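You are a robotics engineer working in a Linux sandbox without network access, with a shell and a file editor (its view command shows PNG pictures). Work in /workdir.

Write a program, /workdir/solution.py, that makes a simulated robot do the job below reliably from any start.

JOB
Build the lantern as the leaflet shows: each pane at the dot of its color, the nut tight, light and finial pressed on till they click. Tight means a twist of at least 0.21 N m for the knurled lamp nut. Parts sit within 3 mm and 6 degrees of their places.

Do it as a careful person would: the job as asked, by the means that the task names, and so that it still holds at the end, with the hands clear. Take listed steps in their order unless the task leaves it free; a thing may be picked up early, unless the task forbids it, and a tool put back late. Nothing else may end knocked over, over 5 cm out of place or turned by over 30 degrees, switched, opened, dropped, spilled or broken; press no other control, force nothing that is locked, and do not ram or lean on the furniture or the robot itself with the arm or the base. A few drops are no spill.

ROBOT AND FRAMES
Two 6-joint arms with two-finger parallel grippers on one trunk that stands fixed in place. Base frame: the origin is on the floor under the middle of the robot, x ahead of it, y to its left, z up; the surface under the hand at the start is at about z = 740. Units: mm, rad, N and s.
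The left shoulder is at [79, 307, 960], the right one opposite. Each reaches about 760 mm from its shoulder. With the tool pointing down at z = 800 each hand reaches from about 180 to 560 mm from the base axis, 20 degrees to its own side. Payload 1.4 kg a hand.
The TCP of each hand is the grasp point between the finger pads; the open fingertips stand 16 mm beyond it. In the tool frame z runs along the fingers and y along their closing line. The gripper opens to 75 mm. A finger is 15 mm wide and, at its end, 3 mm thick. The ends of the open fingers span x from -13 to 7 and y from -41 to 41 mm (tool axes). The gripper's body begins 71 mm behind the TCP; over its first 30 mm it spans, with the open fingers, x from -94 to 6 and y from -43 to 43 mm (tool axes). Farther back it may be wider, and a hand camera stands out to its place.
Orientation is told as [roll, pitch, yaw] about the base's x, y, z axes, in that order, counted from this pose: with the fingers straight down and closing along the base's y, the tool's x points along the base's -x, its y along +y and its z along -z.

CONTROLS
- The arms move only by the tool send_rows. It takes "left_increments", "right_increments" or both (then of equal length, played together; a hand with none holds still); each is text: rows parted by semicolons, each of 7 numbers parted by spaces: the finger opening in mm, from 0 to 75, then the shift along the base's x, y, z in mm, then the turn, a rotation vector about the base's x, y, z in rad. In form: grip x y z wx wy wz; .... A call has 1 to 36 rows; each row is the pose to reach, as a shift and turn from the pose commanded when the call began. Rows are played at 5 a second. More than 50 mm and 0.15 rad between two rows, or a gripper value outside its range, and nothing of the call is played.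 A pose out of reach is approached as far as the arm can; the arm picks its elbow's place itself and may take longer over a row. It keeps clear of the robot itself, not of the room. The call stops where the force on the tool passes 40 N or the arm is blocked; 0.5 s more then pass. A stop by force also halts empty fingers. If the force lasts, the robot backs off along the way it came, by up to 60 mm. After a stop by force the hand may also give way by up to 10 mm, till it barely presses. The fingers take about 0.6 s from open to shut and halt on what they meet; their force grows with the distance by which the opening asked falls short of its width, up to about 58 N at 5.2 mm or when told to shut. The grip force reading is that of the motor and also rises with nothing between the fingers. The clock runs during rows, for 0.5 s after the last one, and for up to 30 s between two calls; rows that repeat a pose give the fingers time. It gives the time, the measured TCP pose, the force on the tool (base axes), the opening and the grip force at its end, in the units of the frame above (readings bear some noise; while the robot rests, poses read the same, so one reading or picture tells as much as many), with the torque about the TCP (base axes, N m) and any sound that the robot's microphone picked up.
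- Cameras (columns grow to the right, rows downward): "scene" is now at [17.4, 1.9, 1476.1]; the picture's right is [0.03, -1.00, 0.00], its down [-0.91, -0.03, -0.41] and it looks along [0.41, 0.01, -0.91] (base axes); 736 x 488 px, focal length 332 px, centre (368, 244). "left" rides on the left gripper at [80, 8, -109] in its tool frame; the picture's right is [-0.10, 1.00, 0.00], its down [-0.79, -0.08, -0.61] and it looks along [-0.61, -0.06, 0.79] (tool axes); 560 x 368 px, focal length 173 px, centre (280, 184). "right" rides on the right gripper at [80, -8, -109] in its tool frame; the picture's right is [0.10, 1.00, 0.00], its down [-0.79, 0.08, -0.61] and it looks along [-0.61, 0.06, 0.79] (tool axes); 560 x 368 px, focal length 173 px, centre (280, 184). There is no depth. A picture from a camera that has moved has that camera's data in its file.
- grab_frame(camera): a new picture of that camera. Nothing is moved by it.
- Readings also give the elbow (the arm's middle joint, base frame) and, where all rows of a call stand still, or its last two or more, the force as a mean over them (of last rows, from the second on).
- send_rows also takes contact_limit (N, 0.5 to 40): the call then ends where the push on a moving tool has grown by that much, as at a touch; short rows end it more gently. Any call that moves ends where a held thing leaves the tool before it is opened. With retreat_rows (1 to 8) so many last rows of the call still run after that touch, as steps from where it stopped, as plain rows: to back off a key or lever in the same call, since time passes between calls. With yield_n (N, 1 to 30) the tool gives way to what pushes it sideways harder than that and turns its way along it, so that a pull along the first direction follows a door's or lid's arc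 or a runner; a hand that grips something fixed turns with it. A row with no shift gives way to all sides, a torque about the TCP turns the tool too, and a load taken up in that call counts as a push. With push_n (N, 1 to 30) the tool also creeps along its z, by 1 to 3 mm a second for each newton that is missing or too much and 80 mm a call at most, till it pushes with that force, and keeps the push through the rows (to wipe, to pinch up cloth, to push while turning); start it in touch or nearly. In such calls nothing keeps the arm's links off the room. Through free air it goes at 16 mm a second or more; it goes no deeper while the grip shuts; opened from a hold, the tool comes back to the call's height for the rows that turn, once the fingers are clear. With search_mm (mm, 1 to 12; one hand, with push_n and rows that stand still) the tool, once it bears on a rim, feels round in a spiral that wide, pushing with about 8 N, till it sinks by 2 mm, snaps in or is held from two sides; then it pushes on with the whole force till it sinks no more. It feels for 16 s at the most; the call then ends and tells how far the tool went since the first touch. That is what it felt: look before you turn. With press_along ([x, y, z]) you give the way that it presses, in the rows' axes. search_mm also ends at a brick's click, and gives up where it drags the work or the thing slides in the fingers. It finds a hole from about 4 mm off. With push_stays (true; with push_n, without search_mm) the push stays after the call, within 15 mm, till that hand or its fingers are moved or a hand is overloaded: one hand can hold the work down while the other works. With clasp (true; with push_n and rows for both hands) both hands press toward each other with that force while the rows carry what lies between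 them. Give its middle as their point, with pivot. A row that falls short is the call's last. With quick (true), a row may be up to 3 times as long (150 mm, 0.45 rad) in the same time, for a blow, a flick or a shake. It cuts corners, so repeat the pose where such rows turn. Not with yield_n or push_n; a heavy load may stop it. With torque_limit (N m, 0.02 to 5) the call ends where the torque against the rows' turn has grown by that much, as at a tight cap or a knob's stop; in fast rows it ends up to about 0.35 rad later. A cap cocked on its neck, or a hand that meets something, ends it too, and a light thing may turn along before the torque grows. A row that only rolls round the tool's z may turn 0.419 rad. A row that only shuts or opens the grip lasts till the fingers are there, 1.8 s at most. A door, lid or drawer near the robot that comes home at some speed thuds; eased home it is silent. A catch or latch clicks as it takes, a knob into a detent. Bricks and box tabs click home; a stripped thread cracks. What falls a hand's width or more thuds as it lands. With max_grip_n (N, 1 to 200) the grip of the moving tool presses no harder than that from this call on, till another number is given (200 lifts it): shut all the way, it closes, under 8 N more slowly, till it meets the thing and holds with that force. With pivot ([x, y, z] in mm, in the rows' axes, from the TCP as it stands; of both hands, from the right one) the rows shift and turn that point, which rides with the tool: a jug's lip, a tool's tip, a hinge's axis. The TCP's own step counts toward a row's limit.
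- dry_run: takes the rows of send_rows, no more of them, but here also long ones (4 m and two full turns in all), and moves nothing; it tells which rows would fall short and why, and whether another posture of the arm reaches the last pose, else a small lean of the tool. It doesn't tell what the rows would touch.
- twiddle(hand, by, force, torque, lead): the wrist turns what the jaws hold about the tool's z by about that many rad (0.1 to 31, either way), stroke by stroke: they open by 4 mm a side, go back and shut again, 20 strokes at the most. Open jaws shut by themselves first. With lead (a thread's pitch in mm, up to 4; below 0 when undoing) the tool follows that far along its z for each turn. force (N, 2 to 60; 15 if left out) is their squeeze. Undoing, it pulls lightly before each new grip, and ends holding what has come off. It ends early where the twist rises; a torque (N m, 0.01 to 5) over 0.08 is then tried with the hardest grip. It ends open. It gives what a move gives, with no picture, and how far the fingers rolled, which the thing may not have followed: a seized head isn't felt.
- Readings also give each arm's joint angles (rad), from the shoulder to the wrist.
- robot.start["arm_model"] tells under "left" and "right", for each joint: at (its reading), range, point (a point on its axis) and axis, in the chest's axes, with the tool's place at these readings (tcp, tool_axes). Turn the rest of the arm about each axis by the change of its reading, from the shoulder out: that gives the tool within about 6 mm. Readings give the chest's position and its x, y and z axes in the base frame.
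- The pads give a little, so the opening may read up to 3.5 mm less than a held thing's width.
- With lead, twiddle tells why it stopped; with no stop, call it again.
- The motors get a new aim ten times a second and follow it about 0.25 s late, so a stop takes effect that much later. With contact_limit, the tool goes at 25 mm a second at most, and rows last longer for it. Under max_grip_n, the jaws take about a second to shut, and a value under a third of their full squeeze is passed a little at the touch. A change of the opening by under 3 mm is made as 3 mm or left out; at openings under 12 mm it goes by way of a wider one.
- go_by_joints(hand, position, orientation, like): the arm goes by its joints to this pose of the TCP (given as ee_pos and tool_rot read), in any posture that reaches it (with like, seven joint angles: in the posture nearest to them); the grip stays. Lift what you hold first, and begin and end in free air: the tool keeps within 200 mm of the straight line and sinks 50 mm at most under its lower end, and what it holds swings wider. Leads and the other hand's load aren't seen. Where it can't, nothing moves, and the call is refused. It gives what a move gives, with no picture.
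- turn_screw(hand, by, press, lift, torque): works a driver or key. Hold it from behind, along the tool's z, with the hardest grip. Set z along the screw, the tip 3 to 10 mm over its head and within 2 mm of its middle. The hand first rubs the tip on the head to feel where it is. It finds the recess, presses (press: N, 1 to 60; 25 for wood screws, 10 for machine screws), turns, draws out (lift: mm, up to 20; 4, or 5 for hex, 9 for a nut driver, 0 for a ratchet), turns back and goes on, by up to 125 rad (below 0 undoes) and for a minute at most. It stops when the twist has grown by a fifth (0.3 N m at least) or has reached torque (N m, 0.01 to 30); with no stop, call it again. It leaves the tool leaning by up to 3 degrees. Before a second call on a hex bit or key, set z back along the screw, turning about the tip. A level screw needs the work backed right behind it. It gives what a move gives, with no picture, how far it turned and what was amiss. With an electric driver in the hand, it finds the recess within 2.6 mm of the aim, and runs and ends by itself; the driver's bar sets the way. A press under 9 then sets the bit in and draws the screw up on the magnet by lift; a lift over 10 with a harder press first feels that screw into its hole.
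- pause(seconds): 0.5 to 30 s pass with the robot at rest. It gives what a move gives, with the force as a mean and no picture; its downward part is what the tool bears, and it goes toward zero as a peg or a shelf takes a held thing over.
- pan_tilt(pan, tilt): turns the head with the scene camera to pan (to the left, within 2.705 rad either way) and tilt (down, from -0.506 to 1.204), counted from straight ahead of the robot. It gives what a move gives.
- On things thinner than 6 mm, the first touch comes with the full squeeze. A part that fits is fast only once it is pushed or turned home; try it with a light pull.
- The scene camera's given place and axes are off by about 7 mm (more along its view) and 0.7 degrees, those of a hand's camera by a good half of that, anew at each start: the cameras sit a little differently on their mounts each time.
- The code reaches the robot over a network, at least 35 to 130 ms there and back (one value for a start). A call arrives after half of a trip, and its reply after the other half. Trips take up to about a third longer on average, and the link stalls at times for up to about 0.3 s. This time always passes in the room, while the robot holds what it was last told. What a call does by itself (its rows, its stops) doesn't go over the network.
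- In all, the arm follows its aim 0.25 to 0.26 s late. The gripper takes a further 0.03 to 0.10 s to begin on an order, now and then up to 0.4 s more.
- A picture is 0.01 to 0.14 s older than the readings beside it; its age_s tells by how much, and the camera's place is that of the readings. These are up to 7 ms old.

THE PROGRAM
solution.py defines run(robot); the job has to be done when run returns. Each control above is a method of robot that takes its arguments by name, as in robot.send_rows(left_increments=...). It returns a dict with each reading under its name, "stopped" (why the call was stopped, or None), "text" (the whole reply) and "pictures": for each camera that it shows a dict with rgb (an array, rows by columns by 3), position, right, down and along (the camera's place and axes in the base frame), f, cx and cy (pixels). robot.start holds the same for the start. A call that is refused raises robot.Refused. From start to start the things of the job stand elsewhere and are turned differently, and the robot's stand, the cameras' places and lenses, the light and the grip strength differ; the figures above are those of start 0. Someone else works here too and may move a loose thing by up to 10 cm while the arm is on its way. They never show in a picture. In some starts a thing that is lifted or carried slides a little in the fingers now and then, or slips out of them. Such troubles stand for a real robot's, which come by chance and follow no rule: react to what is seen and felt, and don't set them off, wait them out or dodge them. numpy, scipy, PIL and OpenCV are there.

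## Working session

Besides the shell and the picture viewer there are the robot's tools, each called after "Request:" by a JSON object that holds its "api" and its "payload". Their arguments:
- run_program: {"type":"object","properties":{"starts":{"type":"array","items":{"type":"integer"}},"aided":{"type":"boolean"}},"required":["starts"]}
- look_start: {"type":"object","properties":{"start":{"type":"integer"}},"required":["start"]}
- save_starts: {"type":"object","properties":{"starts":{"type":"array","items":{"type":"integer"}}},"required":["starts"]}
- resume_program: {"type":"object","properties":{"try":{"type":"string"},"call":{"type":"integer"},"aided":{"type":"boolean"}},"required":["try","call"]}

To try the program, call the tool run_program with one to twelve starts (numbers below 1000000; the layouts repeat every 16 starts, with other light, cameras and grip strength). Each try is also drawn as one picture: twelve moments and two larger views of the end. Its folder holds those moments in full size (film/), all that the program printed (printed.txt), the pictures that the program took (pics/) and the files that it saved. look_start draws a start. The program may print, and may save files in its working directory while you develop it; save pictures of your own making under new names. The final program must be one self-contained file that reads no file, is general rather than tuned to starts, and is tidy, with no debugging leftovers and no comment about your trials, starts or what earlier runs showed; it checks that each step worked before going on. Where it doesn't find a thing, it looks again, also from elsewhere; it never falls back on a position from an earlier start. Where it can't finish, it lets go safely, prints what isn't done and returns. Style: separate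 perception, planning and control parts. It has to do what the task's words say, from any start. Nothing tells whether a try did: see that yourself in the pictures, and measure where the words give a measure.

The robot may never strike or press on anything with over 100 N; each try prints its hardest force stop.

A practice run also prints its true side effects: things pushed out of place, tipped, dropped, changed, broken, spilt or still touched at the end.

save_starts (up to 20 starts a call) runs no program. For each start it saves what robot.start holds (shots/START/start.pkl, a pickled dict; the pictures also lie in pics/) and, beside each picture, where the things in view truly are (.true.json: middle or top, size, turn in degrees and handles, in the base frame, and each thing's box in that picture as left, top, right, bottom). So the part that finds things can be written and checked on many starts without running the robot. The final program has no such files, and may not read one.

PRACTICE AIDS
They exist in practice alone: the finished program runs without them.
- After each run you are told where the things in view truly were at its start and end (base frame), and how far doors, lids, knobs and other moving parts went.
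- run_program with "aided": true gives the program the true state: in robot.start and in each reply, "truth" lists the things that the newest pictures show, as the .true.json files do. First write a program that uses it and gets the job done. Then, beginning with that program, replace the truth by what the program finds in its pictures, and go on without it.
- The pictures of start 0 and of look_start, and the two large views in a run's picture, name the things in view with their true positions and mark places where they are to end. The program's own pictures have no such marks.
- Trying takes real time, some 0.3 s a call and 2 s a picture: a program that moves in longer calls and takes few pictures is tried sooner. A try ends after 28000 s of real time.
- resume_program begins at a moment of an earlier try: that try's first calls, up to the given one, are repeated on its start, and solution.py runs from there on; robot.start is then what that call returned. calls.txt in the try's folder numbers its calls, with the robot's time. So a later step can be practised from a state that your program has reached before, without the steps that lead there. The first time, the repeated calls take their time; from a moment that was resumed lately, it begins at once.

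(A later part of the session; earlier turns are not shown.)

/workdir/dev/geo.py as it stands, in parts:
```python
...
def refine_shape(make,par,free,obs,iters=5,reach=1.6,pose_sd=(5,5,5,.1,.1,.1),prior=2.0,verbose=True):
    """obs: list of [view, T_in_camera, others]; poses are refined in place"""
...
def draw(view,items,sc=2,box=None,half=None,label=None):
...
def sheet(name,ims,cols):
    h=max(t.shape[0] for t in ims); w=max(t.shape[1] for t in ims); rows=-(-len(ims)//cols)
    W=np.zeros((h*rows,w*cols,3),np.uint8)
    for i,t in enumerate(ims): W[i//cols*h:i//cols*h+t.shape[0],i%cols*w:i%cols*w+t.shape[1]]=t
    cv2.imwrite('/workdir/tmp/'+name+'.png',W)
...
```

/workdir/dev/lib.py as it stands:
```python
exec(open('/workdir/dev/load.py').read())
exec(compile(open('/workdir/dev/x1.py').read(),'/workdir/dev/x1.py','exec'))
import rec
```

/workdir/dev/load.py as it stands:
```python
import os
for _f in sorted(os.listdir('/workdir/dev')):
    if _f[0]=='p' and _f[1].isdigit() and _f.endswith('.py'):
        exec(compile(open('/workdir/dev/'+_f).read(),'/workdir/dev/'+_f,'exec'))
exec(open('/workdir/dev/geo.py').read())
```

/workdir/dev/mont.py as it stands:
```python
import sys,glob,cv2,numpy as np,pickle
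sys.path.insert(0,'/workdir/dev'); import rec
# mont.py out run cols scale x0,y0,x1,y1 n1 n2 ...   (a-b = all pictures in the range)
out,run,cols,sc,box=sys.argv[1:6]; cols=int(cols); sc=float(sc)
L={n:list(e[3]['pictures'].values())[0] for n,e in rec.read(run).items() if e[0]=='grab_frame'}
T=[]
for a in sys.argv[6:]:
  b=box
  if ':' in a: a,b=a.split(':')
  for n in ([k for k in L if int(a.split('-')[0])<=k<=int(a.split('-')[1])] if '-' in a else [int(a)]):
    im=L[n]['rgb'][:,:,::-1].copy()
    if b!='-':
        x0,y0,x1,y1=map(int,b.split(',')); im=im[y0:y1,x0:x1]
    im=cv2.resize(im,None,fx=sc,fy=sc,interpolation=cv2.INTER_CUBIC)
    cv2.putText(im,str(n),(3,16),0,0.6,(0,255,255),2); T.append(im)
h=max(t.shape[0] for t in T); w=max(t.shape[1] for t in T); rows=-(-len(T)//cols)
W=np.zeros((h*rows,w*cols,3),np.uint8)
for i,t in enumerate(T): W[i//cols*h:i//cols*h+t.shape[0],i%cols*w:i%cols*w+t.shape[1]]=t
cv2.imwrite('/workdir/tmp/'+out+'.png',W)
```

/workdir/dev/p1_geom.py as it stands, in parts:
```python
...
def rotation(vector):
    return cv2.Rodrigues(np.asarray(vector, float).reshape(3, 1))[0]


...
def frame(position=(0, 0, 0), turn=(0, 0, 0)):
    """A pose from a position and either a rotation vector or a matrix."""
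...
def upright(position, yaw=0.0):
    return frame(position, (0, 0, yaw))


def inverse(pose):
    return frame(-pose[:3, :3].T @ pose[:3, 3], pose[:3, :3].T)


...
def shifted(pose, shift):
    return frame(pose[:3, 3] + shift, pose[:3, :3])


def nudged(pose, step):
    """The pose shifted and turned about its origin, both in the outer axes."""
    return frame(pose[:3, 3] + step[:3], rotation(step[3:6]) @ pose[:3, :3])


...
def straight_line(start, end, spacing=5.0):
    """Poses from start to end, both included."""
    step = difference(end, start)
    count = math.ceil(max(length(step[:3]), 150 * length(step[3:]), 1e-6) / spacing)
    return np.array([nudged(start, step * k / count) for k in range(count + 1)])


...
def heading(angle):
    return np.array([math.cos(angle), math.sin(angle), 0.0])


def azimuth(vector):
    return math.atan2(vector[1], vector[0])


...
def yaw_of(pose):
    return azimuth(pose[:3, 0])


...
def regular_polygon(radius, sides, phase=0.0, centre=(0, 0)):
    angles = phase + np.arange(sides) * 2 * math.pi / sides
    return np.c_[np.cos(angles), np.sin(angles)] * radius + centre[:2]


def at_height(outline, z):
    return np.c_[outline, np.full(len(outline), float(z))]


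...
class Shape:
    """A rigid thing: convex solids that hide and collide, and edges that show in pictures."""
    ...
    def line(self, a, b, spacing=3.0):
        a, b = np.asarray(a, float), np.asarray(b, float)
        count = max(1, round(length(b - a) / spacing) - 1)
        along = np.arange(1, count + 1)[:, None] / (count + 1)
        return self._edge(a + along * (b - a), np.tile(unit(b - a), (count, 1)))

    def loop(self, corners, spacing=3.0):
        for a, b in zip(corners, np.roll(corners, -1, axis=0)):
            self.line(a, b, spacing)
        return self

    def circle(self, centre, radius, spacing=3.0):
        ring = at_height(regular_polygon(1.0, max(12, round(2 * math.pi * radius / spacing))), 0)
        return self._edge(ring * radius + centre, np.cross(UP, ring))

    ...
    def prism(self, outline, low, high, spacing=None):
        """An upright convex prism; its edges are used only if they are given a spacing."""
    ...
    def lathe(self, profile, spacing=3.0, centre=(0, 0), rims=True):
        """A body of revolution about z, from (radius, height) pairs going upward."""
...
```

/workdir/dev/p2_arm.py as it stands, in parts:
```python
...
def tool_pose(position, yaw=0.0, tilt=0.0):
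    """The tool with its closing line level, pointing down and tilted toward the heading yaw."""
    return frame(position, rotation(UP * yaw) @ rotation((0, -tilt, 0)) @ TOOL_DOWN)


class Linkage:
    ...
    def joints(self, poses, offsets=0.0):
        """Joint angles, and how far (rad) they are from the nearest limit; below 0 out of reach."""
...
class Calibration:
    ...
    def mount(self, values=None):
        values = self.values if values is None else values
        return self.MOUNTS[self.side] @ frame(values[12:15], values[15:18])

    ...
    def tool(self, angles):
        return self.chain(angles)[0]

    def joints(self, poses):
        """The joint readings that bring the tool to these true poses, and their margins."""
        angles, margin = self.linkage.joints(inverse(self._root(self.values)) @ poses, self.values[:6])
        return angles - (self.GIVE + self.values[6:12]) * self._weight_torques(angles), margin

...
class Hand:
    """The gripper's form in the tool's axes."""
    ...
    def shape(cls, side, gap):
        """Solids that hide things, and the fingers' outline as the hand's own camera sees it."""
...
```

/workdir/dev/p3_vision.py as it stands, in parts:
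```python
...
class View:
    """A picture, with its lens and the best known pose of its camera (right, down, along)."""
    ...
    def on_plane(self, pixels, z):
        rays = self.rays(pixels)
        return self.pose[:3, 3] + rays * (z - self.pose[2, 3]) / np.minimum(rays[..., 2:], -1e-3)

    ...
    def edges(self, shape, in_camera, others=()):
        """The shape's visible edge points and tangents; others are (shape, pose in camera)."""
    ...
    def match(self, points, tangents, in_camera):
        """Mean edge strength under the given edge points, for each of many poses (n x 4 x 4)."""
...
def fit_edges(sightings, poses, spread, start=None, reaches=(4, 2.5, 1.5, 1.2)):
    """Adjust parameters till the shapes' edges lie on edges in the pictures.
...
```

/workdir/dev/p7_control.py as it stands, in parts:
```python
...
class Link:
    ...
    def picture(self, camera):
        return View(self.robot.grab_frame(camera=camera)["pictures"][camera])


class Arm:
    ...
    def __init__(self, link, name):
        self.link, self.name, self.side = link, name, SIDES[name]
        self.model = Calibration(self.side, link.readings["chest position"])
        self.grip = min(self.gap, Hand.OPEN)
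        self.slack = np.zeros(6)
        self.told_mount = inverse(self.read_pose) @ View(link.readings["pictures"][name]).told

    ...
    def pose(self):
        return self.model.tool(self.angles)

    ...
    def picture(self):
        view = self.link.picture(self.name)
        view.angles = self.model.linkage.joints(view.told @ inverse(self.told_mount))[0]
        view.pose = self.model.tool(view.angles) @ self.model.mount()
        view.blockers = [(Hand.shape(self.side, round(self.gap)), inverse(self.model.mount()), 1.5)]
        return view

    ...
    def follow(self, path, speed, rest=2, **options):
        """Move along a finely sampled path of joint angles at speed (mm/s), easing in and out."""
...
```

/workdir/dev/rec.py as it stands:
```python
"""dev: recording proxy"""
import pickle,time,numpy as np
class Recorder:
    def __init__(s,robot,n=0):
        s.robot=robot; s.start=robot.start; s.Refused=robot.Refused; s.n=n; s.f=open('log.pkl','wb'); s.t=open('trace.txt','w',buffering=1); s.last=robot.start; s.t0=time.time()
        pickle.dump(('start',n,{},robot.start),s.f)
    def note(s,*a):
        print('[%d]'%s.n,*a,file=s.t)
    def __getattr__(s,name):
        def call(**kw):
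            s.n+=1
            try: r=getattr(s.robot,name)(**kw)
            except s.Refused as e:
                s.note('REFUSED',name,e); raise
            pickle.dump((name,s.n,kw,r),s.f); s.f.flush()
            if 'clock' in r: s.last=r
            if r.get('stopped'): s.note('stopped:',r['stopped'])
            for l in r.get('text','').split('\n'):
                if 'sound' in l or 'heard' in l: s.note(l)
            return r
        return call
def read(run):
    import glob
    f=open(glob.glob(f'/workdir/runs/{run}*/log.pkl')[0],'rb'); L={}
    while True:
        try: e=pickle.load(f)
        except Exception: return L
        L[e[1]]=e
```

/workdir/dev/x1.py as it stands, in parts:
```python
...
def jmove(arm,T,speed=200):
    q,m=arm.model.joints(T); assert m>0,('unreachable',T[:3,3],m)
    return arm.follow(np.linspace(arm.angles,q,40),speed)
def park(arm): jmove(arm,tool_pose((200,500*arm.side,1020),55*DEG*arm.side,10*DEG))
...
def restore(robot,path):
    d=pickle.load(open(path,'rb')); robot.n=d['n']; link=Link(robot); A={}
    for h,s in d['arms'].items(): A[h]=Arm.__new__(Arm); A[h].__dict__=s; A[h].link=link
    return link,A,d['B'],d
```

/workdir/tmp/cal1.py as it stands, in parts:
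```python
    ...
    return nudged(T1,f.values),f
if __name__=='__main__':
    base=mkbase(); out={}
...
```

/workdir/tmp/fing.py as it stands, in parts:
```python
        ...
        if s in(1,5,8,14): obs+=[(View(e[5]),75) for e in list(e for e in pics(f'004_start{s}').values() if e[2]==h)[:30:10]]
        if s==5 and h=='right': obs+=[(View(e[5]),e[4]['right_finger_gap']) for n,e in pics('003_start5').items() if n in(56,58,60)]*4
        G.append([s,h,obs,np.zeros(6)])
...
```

View /workdir/tmp/a.png

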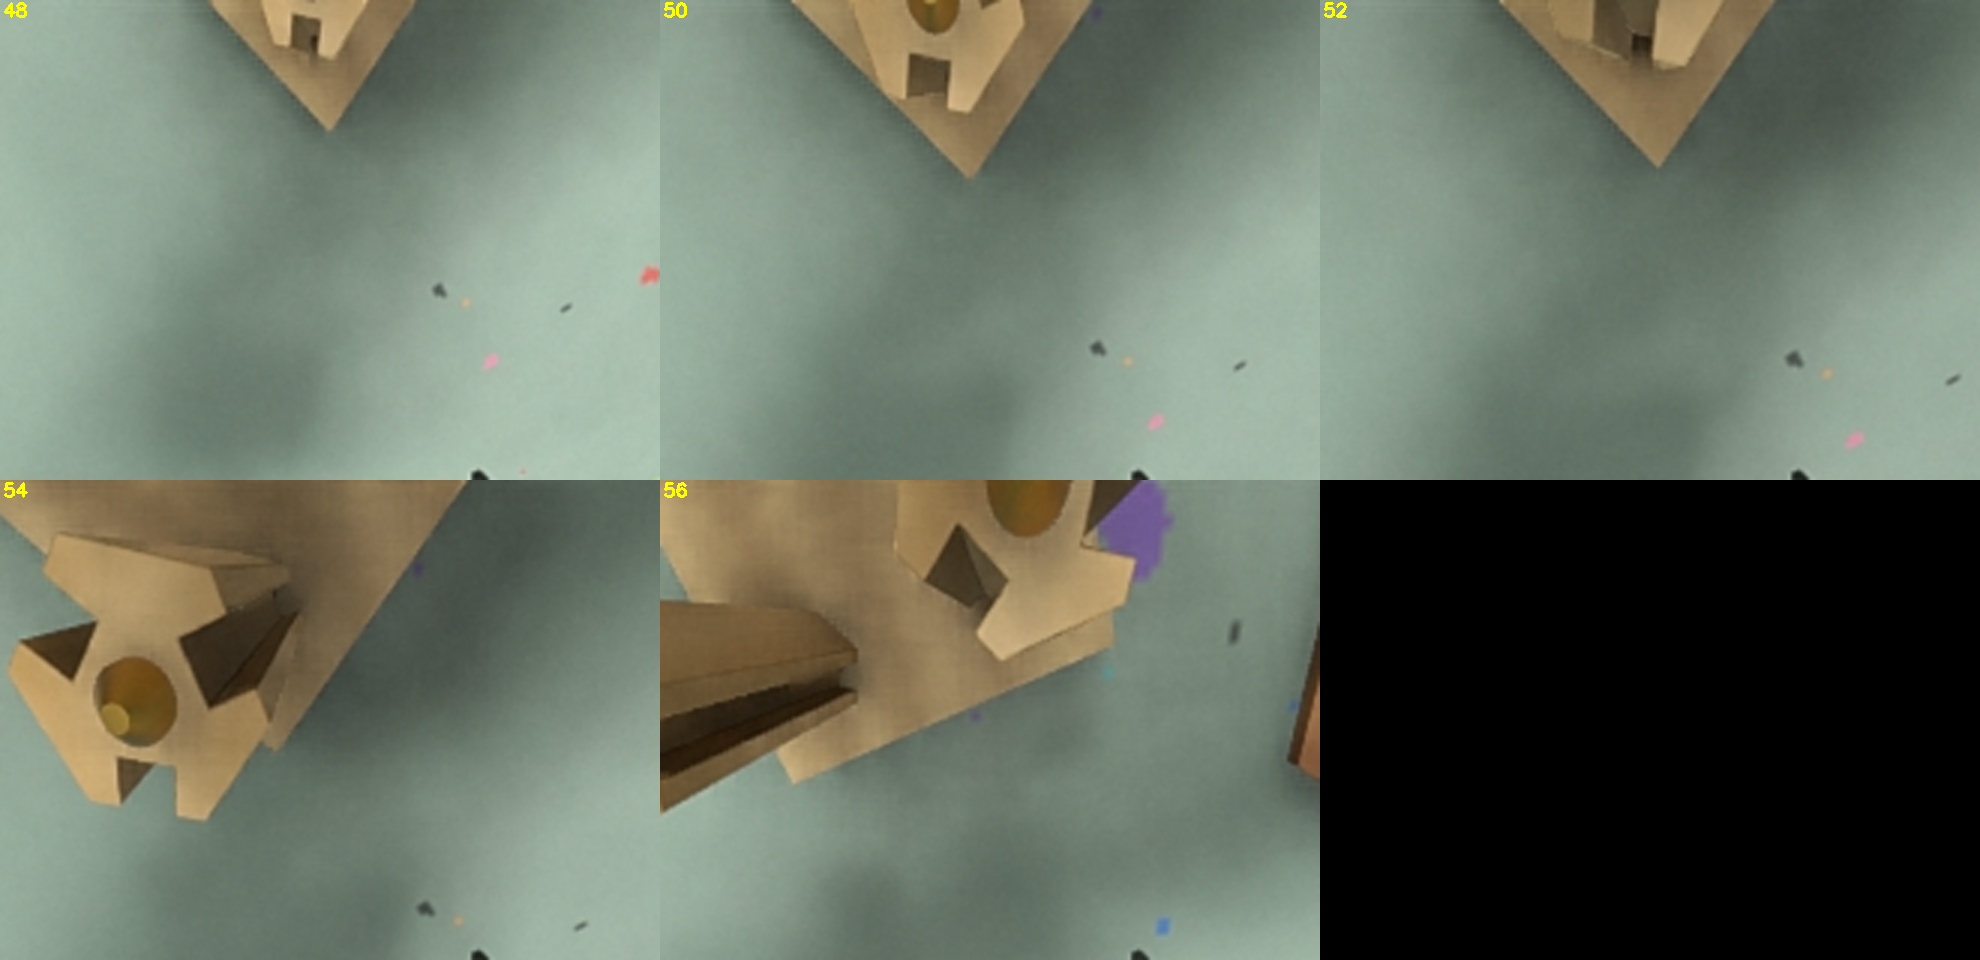

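```bash
cd /workdir; cat >> dev/geo.py <<'E'
def views(run,A,ns=None):
    """views of a recorded run with calibrated poses"""
    import rec; out={}
    for n,e in rec.read(run).items():
        if e[0]=='grab_frame' and (ns is None or n in ns):
            c=e[2]['camera']; v=View(e[3]['pictures'][c]); v.name=c
            if c!='scene':
                a=A[c]; v.angles=a['model'].linkage.joints(v.told@inverse(a['told_mount']))[0]; v.tool=a['model'].tool(v.angles); v.pose=v.tool@a['model'].mount()
                v.blockers=[(Hand.shape(a['side'],round(min(75,last[c+'_finger_gap']))),inverse(a['model'].mount()),1.5)]; v.readings=last
            out[n]=v
        elif 'clock' in e[3]: last=e[3]
    return out
def snap(v,shape,T,r=8,yaws=(0,),others=(),step=1.0,dz=(0,)):
    """world pose by xy search"""
    back=inverse(v.pose); P,Tg=v.edges(shape,back@T,[(s,back@p) for s,p in others]); g=np.arange(-r,r+.1,step)
    H=np.array([nudged(T,[a,b,z,0,0,c]) for a in g for b in g for c in yaws for z in dz]); return H[v.match(P,Tg,back@H).argmax()]
E
cat > tmp/post.py <<'E'
import sys; sys.path.insert(0,'dev')
from lib import *
ck=pickle.load(open('runs/007_start0/ck46.pkl','rb')); V=views('007',ck['arms'],range(47,57))
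def mkpost(a=7.5,b=11.5,w=2.6,c=6,h=100,rp=3.3,rt=1.2,hp=10,tr=7.6,th=10):
    s=Shape(); e=(a-b/2)/math.sin(60*DEG)
    half=np.array([[c,w],[b,w],[b,e]]); rot=lambda k:rotation(UP*k*120*DEG)[:2,:2]
    wing=np.vstack([half,(half*[1,-1])[::-1]@rot(1).T]); out=np.vstack([wing@rot(k).T for k in range(3)])
    for k in range(3): s.prism(wing@rot(k).T,0,h)
    s.prism(out[[0,5,6,11,12,17]],0,h)
    s.loop(at_height(out,h),1.2)
    for i,p in enumerate(out):
        if i%6 not in(0,5): s.line((*p,25),(*p,h),5)
    return s.lathe([(rp,h),(rt,h+hp)],1.5).circle((0,0,h+hp),rt,1.5)
P0=dict(a=9.0,b=10.5,w=2.6,c=5.5,h=100,rp=3.3,rt=1.2,hp=10)
sh=mkpost(**P0); obs=[]
pos=[(415,251),(427,204),(439,158),(461,263),(473,217),(486,170)]
for n,i in((54,3),(56,0),(50,3),(48,3)):
    v=V[n]; T=snap(v,sh,upright((*pos[i],757),45*DEG),6,np.arange(-60,60,4)*DEG,step=0.7,dz=(-6,-3,0,3,6)); print(n,T[:3,3],yaw_of(T)/DEG); obs.append([v,inverse(v.pose)@T])
sheet('a',[draw(o[0],[(sh,o[1])],4,(150,0,330,130)) for o in obs],2)
pickle.dump(obs,open('tmp/post.pkl','wb'))
E
python3 tmp/post.py
```

```text
54 [460.6 261.2 751. ] 60.99999999999999
56 [409.  250.6 754. ] 93.0
50 [458.5 264.7 751. ] 64.99999999999999
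48 [461.3 261.2 754. ] 69.0
```

View /workdir/tmp/a.png

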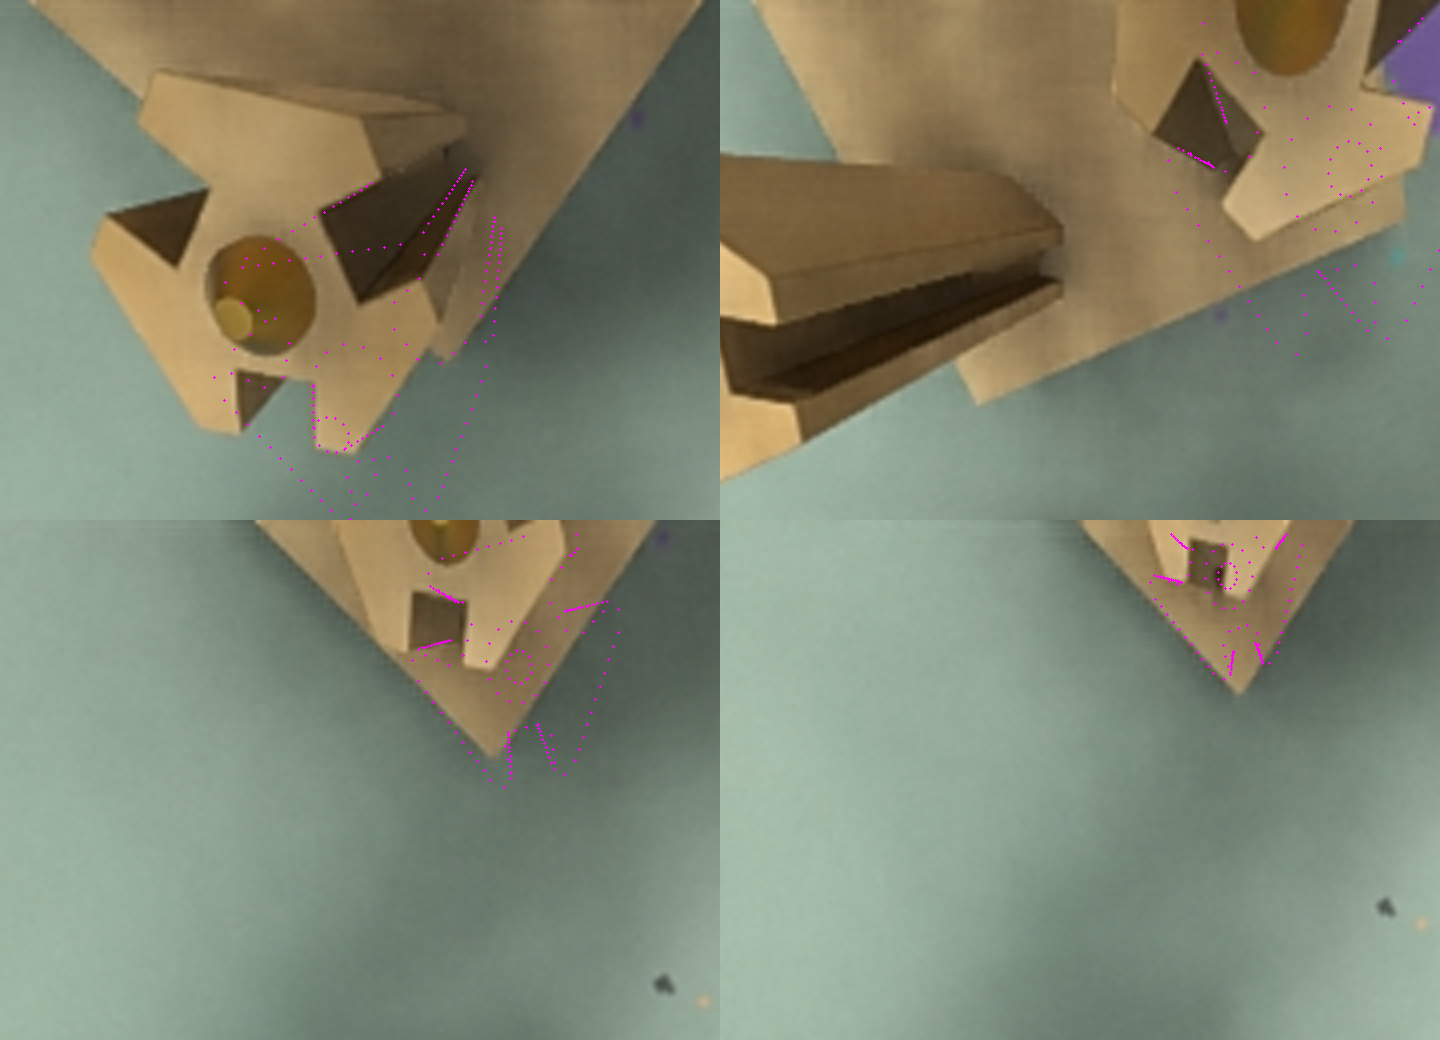

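```bash
cd /workdir; cat > tmp/post2.py <<'E'
import sys; sys.path.insert(0,'dev')
from lib import *
ck=pickle.load(open('runs/007_start0/ck46.pkl','rb')); V=views('007',ck['arms'],range(47,57))
C=np.array([(157,70),(138,122),(210,188),(178,268),(106,214),(91,258),(198,427),(240,434),(238,370),(314,383),(315,447),(355,454),(440,323),(421,278),(359,304),(319,209),(381,177),(361,118)])
px=(C+.5)/4-.5+[150,0]
px2=(np.array([(412,591),(467,601),(409,652),(464,663),(495,669)])-[0,520]+.5)/4-.5+[150,0]
for z in(854,857,860):
    P=V[54].on_plane(px,z)[:,:2]; c=P.mean(0); print(z,c,np.linalg.norm(P-c,axis=1).round(1), V[50].on_plane(px2,z)[:,:2].mean(0)-P[[8,9,7,10,11]].mean(0))
P=V[54].on_plane(px,857)[:,:2]; c=P.mean(0); print((np.arctan2(*(P-c).T[::-1])/DEG).round(0)); a=azimuth(P[[8,9,7,10]].mean(0)-c); print(a/DEG,((P-c)@rotation(UP*a)[:2,:2])[6:12].round(2))
for k in ck['arms']: m=ck['arms'][k]['model']; print((m.values[:12]/DEG).round(2),m.values[12:15].round(1),m.values[18:21].round(1),(m.values[21:]/DEG).round(2))
E
python3 tmp/post2.py
```

```text
854 [459.81  252.815] [11.8 10.7  6.2  6.1 10.6 11.8 12.  10.7  6.2  6.2 10.7 11.9 11.8 10.6  6.1  6.3 10.6 11.9] [-2.194 -0.514]
857 [458.78  252.912] [11.2 10.1  5.9  5.8 10.  11.2 11.4 10.1  5.8  5.9 10.1 11.3 11.2 10.   5.8  6.  10.  11.3] [-1.038 -0.179]
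860 [457.75  253.009] [10.6  9.5  5.6  5.5  9.5 10.6 10.7  9.6  5.5  5.5  9.6 10.7 10.6  9.5  5.5  5.6  9.5 10.6] [0.118 0.156]
[-106.  -92. -102.  -49.  -60.  -45.   13.   28.   18.   72.   60.   74.  135.  149.  137. -169. -180. -166.]
44.386642407641034 [[ 9.75 -5.85]
 [ 9.74 -2.83]
 [ 5.25 -2.55]
 [ 5.19  2.7 ]
 [ 9.76  2.67]
 [ 9.78  5.67]]
[-0.03 -0.29  0.24 -2.25  0.02  0.4   0.    0.    0.01 -0.02 -0.02  0.  ] [-2.   2.1 -3.7] [-11.2  -8.9   0.4] [ 0.19 -0.56 -0.06]
[-0.26 -0.36 -0.21 -1.78  1.57 -5.06 -0.   -0.   -0.   -0.04  0.02  0.  ] [ 1.  -1.1  3.3] [-13.3  -5.4  -2.4] [-0.29 -0.49 -0.54]
```

```bash
cd /workdir; cat >> dev/x1.py <<'E'
def cam_at(arm,target,dist,yaw,tilt,below):
    """tool pose whose camera sees target at dist, along a ray 'below' deg from the vertical"""
    T=tool_pose((0,0,0),yaw*DEG,tilt*DEG); ray=heading(yaw*DEG)*math.sin(below*DEG)-UP*math.cos(below*DEG)
    return shifted(T,np.array(target)-ray*dist-(T@arm.model.mount())[:3,3])
def hop(arm,T,z=900,speed=200):
    P=arm.pose; z=max(z,T[2,3],P[2,3]); W=[P,shifted(P,UP*(z-P[2,3])),shifted(T,UP*(z-T[2,3])),T]
    q,m=arm.model.joints(np.concatenate([straight_line(a,b) for a,b in zip(W,W[1:])]))
    if m.min()<0.02: return 'unreachable'
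    return arm.follow(q,speed)
E
cat > solution.py <<'E'
import sys; sys.path.insert(0,'/workdir/dev')
from lib import *
def run(robot):
    robot=rec.Recorder(robot); note=robot.note
    link,A,B,_=restore(robot,'/workdir/runs/007_start0/ck46.pkl'); L,R=A['left'],A['right']
    def looks(arm,name,p,specs,z=900):
        for d,yaw,tilt,below in specs:
            T=cam_at(arm,p,d,yaw,tilt,below); r=hop(arm,T,z)
            if r: note(name,r,T[:3,3]); continue
            arm.picture(); note(name,T[:3,3].round(0))
    jmove(R,tool_pose((300,-330,960),0,20*DEG))
    S=lambda y:[(130,y,25,35),(150,y+50,15,25),(150,y-50,15,25),(135,y,45,58)]
    looks(R,'finial',(200,-330,748),[(150,0,5,5),(150,50,5,5),(160,-50,5,5)],z=830)
    looks(R,'nut',(238,-190,745),[(150,30,5,10),(150,80,20,30),(150,-40,20,30)],z=830)
    looks(R,'cap',(237,-108,745),[(150,80,20,30),(150,-30,20,30)],z=850)
    looks(R,'light',(325,-186,750),[(160,20,10,30),(160,70,20,38),(160,-40,20,38),(170,-70,30,48)],z=860)
    looks(R,'bead',(400,-382,750),[(150,-20,20,35),(150,-70,25,42),(150,-30,40,60)],z=880)
    looks(R,'tube',(514,-380,780),[(150,-20,35,45),(160,-60,35,55)],z=900)
    looks(R,'panes',(432,-220,800),[(220,10,30,42),(220,50,30,42),(220,-35,30,42),(190,10,20,15)],z=920)
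    park(R)
    jmove(L,tool_pose((300,300,960),0,20*DEG))
    looks(L,'roof',(255,248,750),[(200,0,0,5),(200,70,20,30),(200,-60,20,30),(180,30,15,25)],z=900)
    looks(L,'posts',(447,202,820),[(180,-15,30,45),(180,25,30,45),(180,-60,30,45),(160,-15,20,15)],z=930)
    park(L)
E
```

```text
(no output)
```

Request:
{"api": "resume_program", "payload": {"try": "007_start0", "call": 46}}

```text
start 0: the program ran to its end; ended at 225 s after 62 calls; force stops 0; side effects: none; picture: runs/008_start0/film.png
truly, at the start (base frame, mm): diffuser tube middle [516.0, -374.0, 770.0], turned 14.0 degrees; lantern post middle [415.0, 251.0, 807.0], turned -75.0 degrees; lantern post middle [427.0, 204.0, 807.0], turned -75.0 degrees; lantern post middle [439.0, 158.0, 807.0], turned -75.0 degrees; lantern post middle [461.0, 263.0, 807.0], turned -75.0 degrees; lantern post middle [473.0, 217.0, 807.0], turned -75.0 degrees; lantern post middle [486.0, 170.0, 807.0], turned -75.0 degrees; red resin pane middle [437.0, -234.0, 793.0], turned 12.0 degrees; orange resin pane middle [416.0, -134.0, 793.0], turned 12.0 degrees; yellow resin pane middle [452.0, -300.0, 793.0], turned 12.0 degrees; green resin pane middle [430.0, -200.0, 793.0], turned 12.0 degrees; blue resin pane middle [445.0, -267.0, 793.0], turned 12.0 degrees; purple resin pane middle [423.0, -167.0, 793.0], turned 12.0 degrees; lantern roof middle [257.0, 257.0, 751.0], turned -31.0 degrees; roof cap middle [239.0, -102.0, 745.0], turned -145.0 degrees; resin bead middle [402.0, -376.0, 749.0], turned -157.0 degrees
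truly, at the end (base frame, mm): diffuser tube middle [516.0, -374.0, 770.0], turned 14.0 degrees; lantern post middle [415.0, 251.0, 807.0], turned -75.0 degrees; lantern post middle [427.0, 204.0, 807.0], turned -75.0 degrees; lantern post middle [439.0, 158.0, 807.0], turned -75.0 degrees; lantern post middle [461.0, 263.0, 807.0], turned -75.0 degrees; lantern post middle [473.0, 217.0, 807.0], turned -75.0 degrees; lantern post middle [486.0, 170.0, 807.0], turned -75.0 degrees; red resin pane middle [437.0, -234.0, 793.0], turned 12.0 degrees; orange resin pane middle [416.0, -134.0, 793.0], turned 12.0 degrees; yellow resin pane middle [452.0, -300.0, 793.0], turned 12.0 degrees; green resin pane middle [430.0, -200.0, 793.0], turned 12.0 degrees; blue resin pane middle [445.0, -267.0, 793.0], turned 12.0 degrees; purple resin pane middle [423.0, -167.0, 793.0], turned 12.0 degrees; lantern roof middle [257.0, 257.0, 751.0], turned -31.0 degrees; roof cap middle [239.0, -102.0, 745.0], turned -145.0 degrees; resin bead middle [402.0, -376.0, 749.0], turned -157.0 degrees
```

```bash
cd /workdir; ls runs | tail -1; cat runs/008*/trace.txt | tr '\n' ' '; python3 dev/mont.py a 008 7 1.4 180,0,380,190 47-200
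```

```text
008_start0
[49] finial [ 275. -323.  799.] [51] finial [ 243. -268.  799.] [53] finial [ 253. -382.  809.] [55] nut [ 288. -153.  795.] [57] nut [ 238. -154.  803.] [59] nut [ 269. -208.  803.] [61] cap [237. -72. 803.] [63] cap [ 271. -120.  803.] [65] light [ 338. -174.  799.] [67] light [ 323. -173.  804.] [69] light [ 338. -188.  804.] [71] light [ 329. -179.  812.] [73] bead [ 425. -384.  801.] [75] bead [ 412. -394.  799.] [77] bead [ 402. -375.  795.] [79] tube [ 534. -380.  845.] [81] tube [ 517. -372.  831.] [83] panes [ 405. -218.  912.] [85] panes [ 410. -236.  912.] [87] panes [ 414. -200.  912.] [89] panes [ 491. -203.  912.] [93] roof [318. 242. 836.] [95] roof [265. 260. 845.] [97] roof [257. 233. 845.] [99] roof [285. 259. 825.] [101] posts [445. 197. 890.] [103] posts [449. 196. 890.] [105] posts [442. 200. 890.] [107] posts [516. 178. 896.] 
```

View /workdir/tmp/a.png

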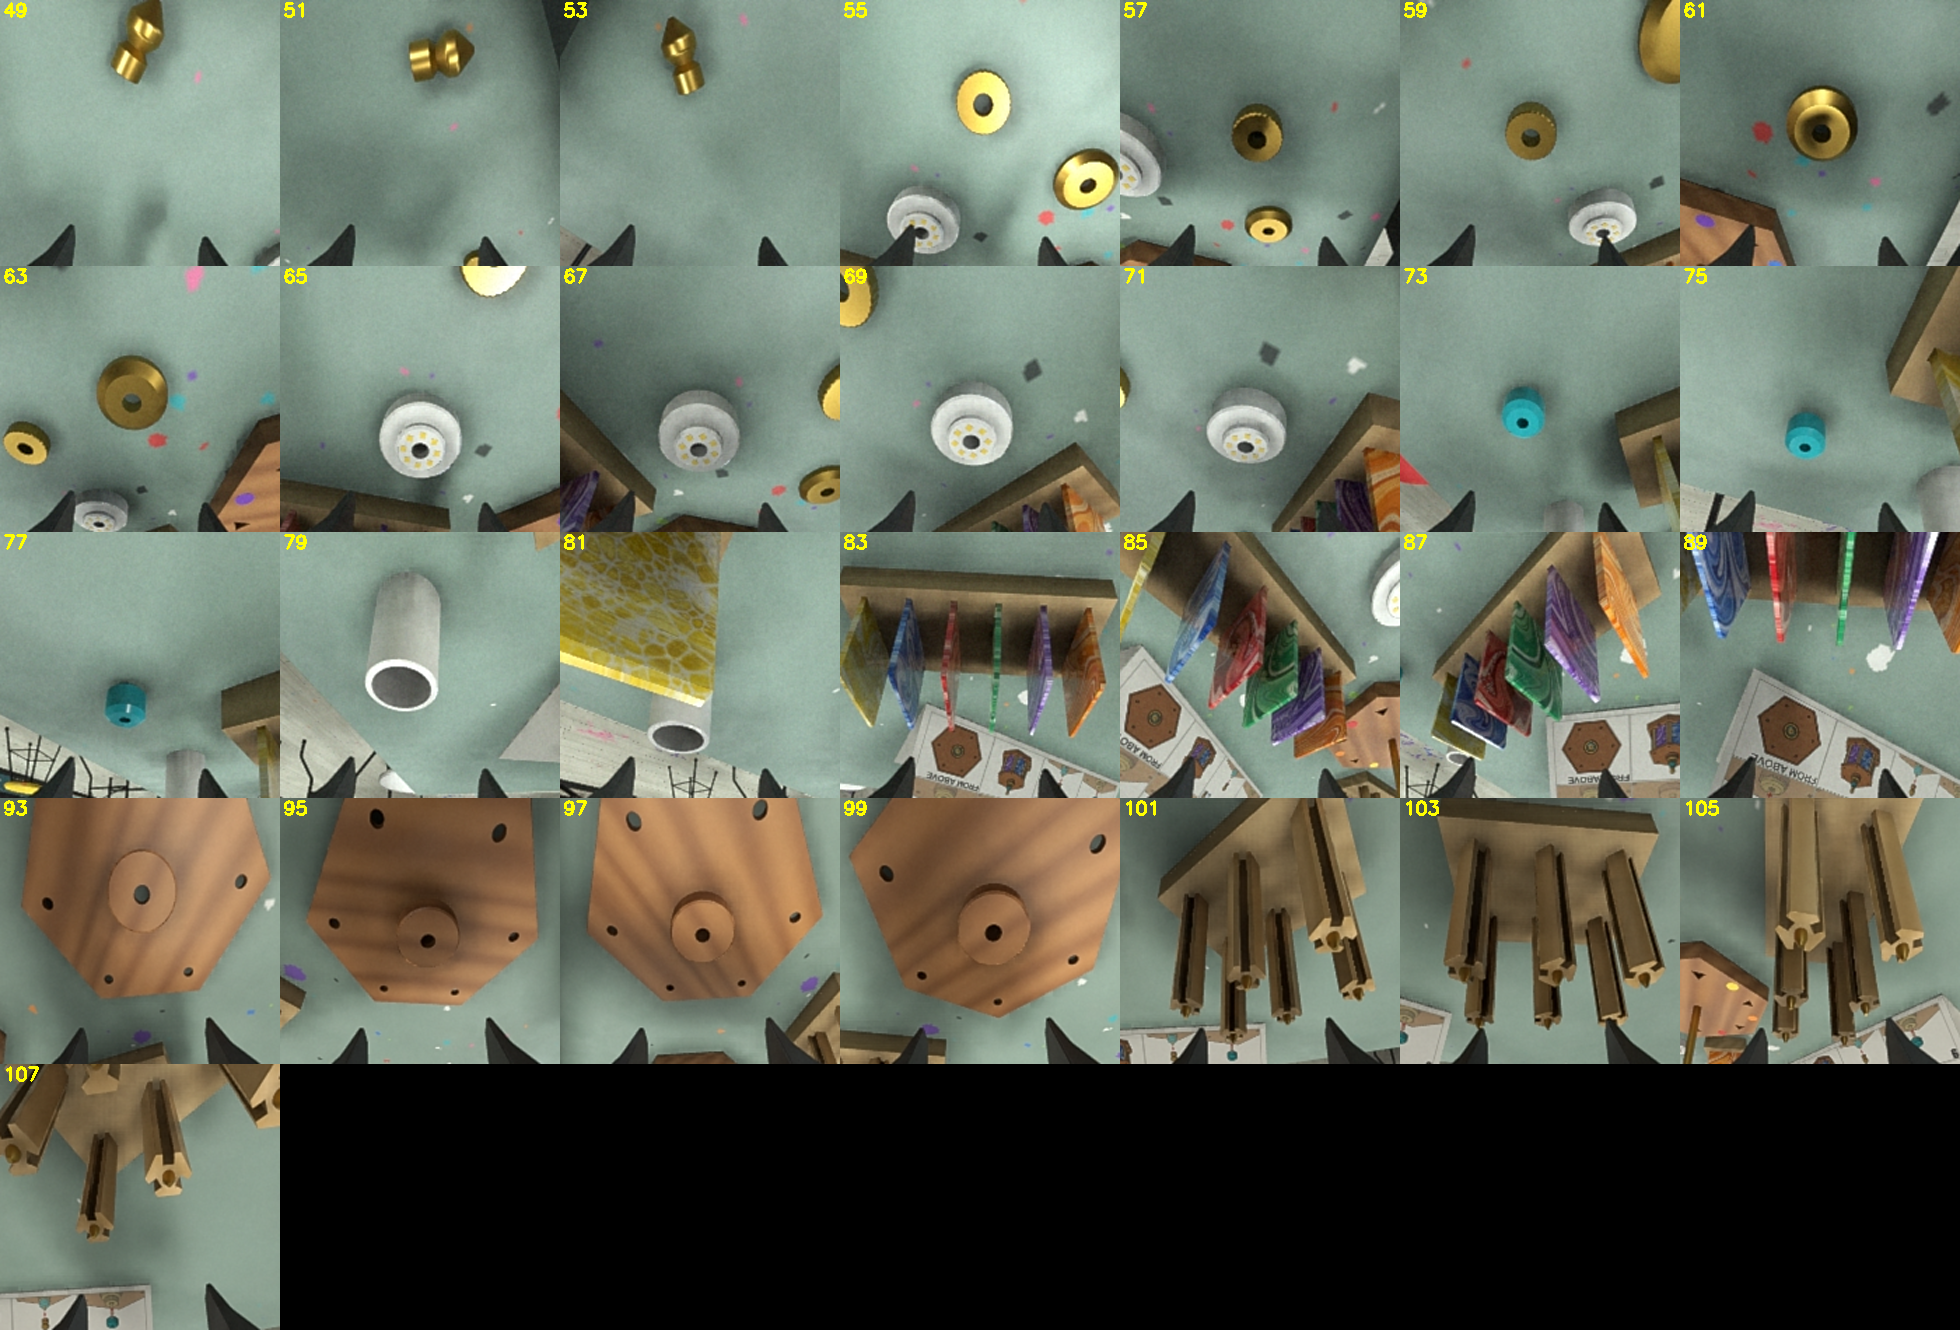

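```bash
cd /workdir; cat > tmp/dims.py <<'E'
import sys; sys.path.insert(0,'dev')
from lib import *
ck=pickle.load(open('runs/007_start0/ck46.pkl','rb')); V={**views('008',ck['arms']),**{n+1000:v for n,v in views('007',ck['arms'],range(47,57)).items()}}
def mkpost(R=11,w=2.6,c=5.1,h=96,rp=3.4,rt=1.0,hp=9,hc=2):
    s=Shape(); b=R*math.cos(30*DEG); half=np.array([[c,w],[b,w],[b,R/2]]); rot=lambda k:rotation(UP*k*120*DEG)[:2,:2]
    wing=np.vstack([half,(half*[1,-1])[::-1]@rot(1).T]); out=np.vstack([wing@rot(k).T for k in range(3)])
    for k in range(3): s.prism(wing@rot(k).T,0,h)
    s.prism(out[[0,5,6,11,12,17]],0,h); s.loop(at_height(out,h),1.7); s.loop(at_height(out,0),1.7)
    for i,p in enumerate(out):
        if i%6 not in(0,5): s.line((*p,0),(*p,h),7.1)
    return s.lathe([(rp,h),(rp,h+hc),(rt,h+hp)],1.7,rims=False).circle((0,0,h),rp,1.7)
def mklight(R=23,h=12,r=14,H=22,rh=5.5): return Shape().lathe([(R,0),(R,h),(r,h),(r,H)]).circle((0,0,H),rh)
def mkcap(R=20,h=5,r=15,H=10,rh=5.5): return Shape().lathe([(R,0),(R,h),(r,H)]).circle((0,0,H),rh)
def mknut(R=15,H=10,rh=5.5): return Shape().lathe([(R,0),(R,H)]).circle((0,0,H),rh)
def mkbead(R=12,r=9,a=3,b=15,H=18,rh=3.5): return Shape().lathe([(r,0),(R,a),(R,b),(r,H)],2).circle((0,0,H),rh,2)
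def mktube(R=19,H=60,rh=15.5): return Shape().lathe([(R,0),(R,H)]).circle((0,0,H),rh)
def mkroof(R=88,h=8,r=20,H=22,rh=5.5,rr=68,rp=4):
    s=Shape().prism(regular_polygon(R,6),0,h,6).lathe([(r,h),(r,H)]).circle((0,0,H),rh)
    for p in regular_polygon(rr,6): s.circle((*p,h),rp)
    return s
def mkfin(r0=8,z1=12,r2=5.5,z2=16,r3=9,z3=22,z4=26,r5=1,z5=37,rh=3): return Shape().lathe([(r0,0),(r0,z1),(r2,z2),(r3,z3),(r3,z4),(r5,z5)],1.7).circle((0,0,0),rh,1.7)
def mkblock(X=70,Y=46,H=22): return Shape().prism(np.array([[X,Y],[-X,Y],[-X,-Y],[X,-Y]]),0,H,6)
import inspect
ims=[]
def do(name,mk,ns,T0,fixed=(),yaws=(0,),r=14,half=45,others=(),**kw):
    par={k:p.default for k,p in inspect.signature(mk).parameters.items()}; par.update(kw); sh=mk(**par)
    T=snap(V[ns[0]],sh,T0,r,yaws,others); obs=[]
    f=fit_edges([(V[n],sh,others) for n in ns],lambda x:[inverse(V[n].pose)@nudged(T,x) for n in ns],[4,4,3,.01,.01,.1 if len(yaws)>1 else 1e-3]); T=nudged(T,f.values)
    obs=[[V[n],inverse(V[n].pose)@T,[(s,inverse(V[n].pose)@p) for s,p in others]] for n in ns]
    print(name,T[:3,3].round(1),'%.1f'%(yaw_of(T)/DEG),end=' ')
    par=refine_shape(mk,par,[k for k in par if k not in fixed],obs,iters=8,reach=2.0,pose_sd=(.15,.15,.1,.001,.001,.001),prior=1.0)
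    print('     ',[(o[0].pose@o[1])[:3,3].round(1).tolist() for o in obs])
    ims.append(draw(obs[-1][0],[(mk(**par),obs[-1][1])],max(2,135//half),half=half,label=name)); return par,T
if __name__=='__main__':
    do('light',mklight,[65,67,69,71],upright((325,-186,740)))
    do('cap',mkcap,[61,63,55,57],upright((237,-108,740)),fixed=('R','H'))
    do('nut',mknut,[55,57,59,63],upright((238,-190,740)))
    do('bead',mkbead,[73,75,77],upright((400,-382,740)),fixed=('R','H'),half=27)
    do('tube',mktube,[79],upright((514,-380,740)),fixed=('R','H'),half=67)
    do('roof',mkroof,[93,95,97,99],upright((255,248,740),-31*DEG),yaws=np.arange(-30,30,2)*DEG,fixed=('R',),half=67)
    best=None
    for a in range(0,360,6):
        T=snap(V[51],mkfin(),frame((200,-330,748.5),rotation(UP*a*DEG)@rotation((0,90*DEG,0)))@frame((0,0,-18)),14); b=inverse(V[51].pose)@T; s=V[51].match(*V[51].edges(mkfin(),b),b[None])[0]
        if best is None or s>best[0]: best=(s,T)
    do('finial',mkfin,[49,53,51],best[1],yaws=(0,.05,-.05),half=27,r=5)
    P,T=do('post',mkpost,[103,101,105,1054],upright((458,253,762),45*DEG),r=4,yaws=(0,.03),fixed=('R',),half=67)
    do('post',mkpost,[103,101,105],upright((424,195,762),45*DEG),r=4,yaws=(0,.03),fixed=('R',),half=67)
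    do('prack',mkblock,[103,101,105],upright((447,201,740),-75*DEG),r=4,yaws=(0,.03),half=100)
    do('qrack',mkblock,[83,85,87],upright((432,-222,740),12*DEG),r=10,yaws=(0,.03),half=100,X=40,Y=105,H=24)
    sheet('a',ims,6)
E
python3 tmp/dims.py
```

```text
light [ 319.2 -183.6  738.9] 0.0 mad 0.543 R=24.38(0.04) h=13.99(0.12) r=14.08(1.00) H=21.72(0.12) rh=5.06(0.06)
      [[319.9, -183.8, 739.4], [320.3, -183.3, 739.4], [319.7, -183.4, 739.2], [319.2, -183.6, 739.1]]
cap [ 234.3 -110.4  740.1] 0.0 mad 0.354 h=5.19(0.10) r=14.92(0.04) rh=4.97(0.06)
      [[234.3, -109.7, 740.2], [234.8, -110.8, 739.8], [234.1, -110.5, 739.3], [233.8, -110.2, 739.6]]
nut [ 236.8 -188.9  741.5] 0.0 mad 0.400 R=13.49(0.04) H=9.73(0.13) rh=4.91(0.07)
      [[236.0, -189.3, 741.0], [235.7, -189.4, 740.9], [235.5, -190.1, 741.3], [235.9, -189.0, 740.8]]
bead [ 396.  -386.7  738.5] 0.0 mad 0.202 r=9.07(1.00) a=3.14(0.12) b=14.54(0.10) rh=3.06(0.07)
      [[396.2, -387.2, 738.5], [395.8, -386.9, 738.3], [396.6, -386.5, 738.6]]
tube [ 510.4 -386.1  738.9] 0.0 mad 0.214 rh=15.46(0.07)
      [[510.4, -386.2, 738.9]]
roof [253.2 249.7 738. ] -30.6 mad 0.145 h=6.99(0.10) r=22.00(0.04) H=20.99(0.16) rh=5.23(0.06) rr=68.12(0.05) rp=3.80(0.03)
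      [[253.2, 249.3, 738.2], [253.5, 250.1, 738.3], [253.0, 248.6, 738.1], [253.6, 250.5, 738.0]]
finial [ 197.2 -327.5  750.2] -110.9 mad 0.418 r0=8.13(0.06) z1=11.22(0.09) r2=5.14(0.28) z2=14.89(0.12) r3=8.88(0.36) z3=21.55(0.29) z4=25.57(0.43) r5=1.55(0.71) z5=37.37(0.90) rh=1.90(0.48)
      [[197.5, -327.5, 750.4], [196.5, -328.3, 750.1], [197.0, -327.8, 750.1]]
post [457.7 254.5 761.2] 44.3 mad 0.206 w=2.59(0.04) c=5.09(0.07) h=96.04(0.11) rp=2.73(0.08) rt=1.25(0.24) hp=9.08(0.98) hc=2.40(0.65)
      [[457.7, 255.1, 761.5], [457.7, 253.9, 761.1], [457.6, 254.6, 761.2], [457.4, 254.4, 761.3]]
post [422.  195.3 761.6] 44.0 mad 0.203 w=2.48(0.05) c=5.12(0.11) h=95.35(0.12) rp=2.77(0.07) rt=0.44(0.42) hp=8.80(0.93) hc=3.16(0.43)
      [[422.3, 195.8, 762.1], [422.2, 195.2, 761.9], [422.4, 195.4, 761.9]]
prack [448.2 200.2 738.3] -75.9 mad 0.130 X=69.93(0.14) Y=46.16(0.08) H=23.26(0.18)
      [[448.1, 200.6, 738.4], [447.9, 200.1, 738.0], [448.5, 200.4, 738.3]]
qrack [ 432.9 -228.2  739.3] 12.2 mad 0.093 X=40.01(0.08) Y=105.28(0.14) H=23.78(0.14)
      [[432.7, -227.6, 739.4], [433.2, -228.4, 739.2], [432.9, -228.6, 739.4]]
```

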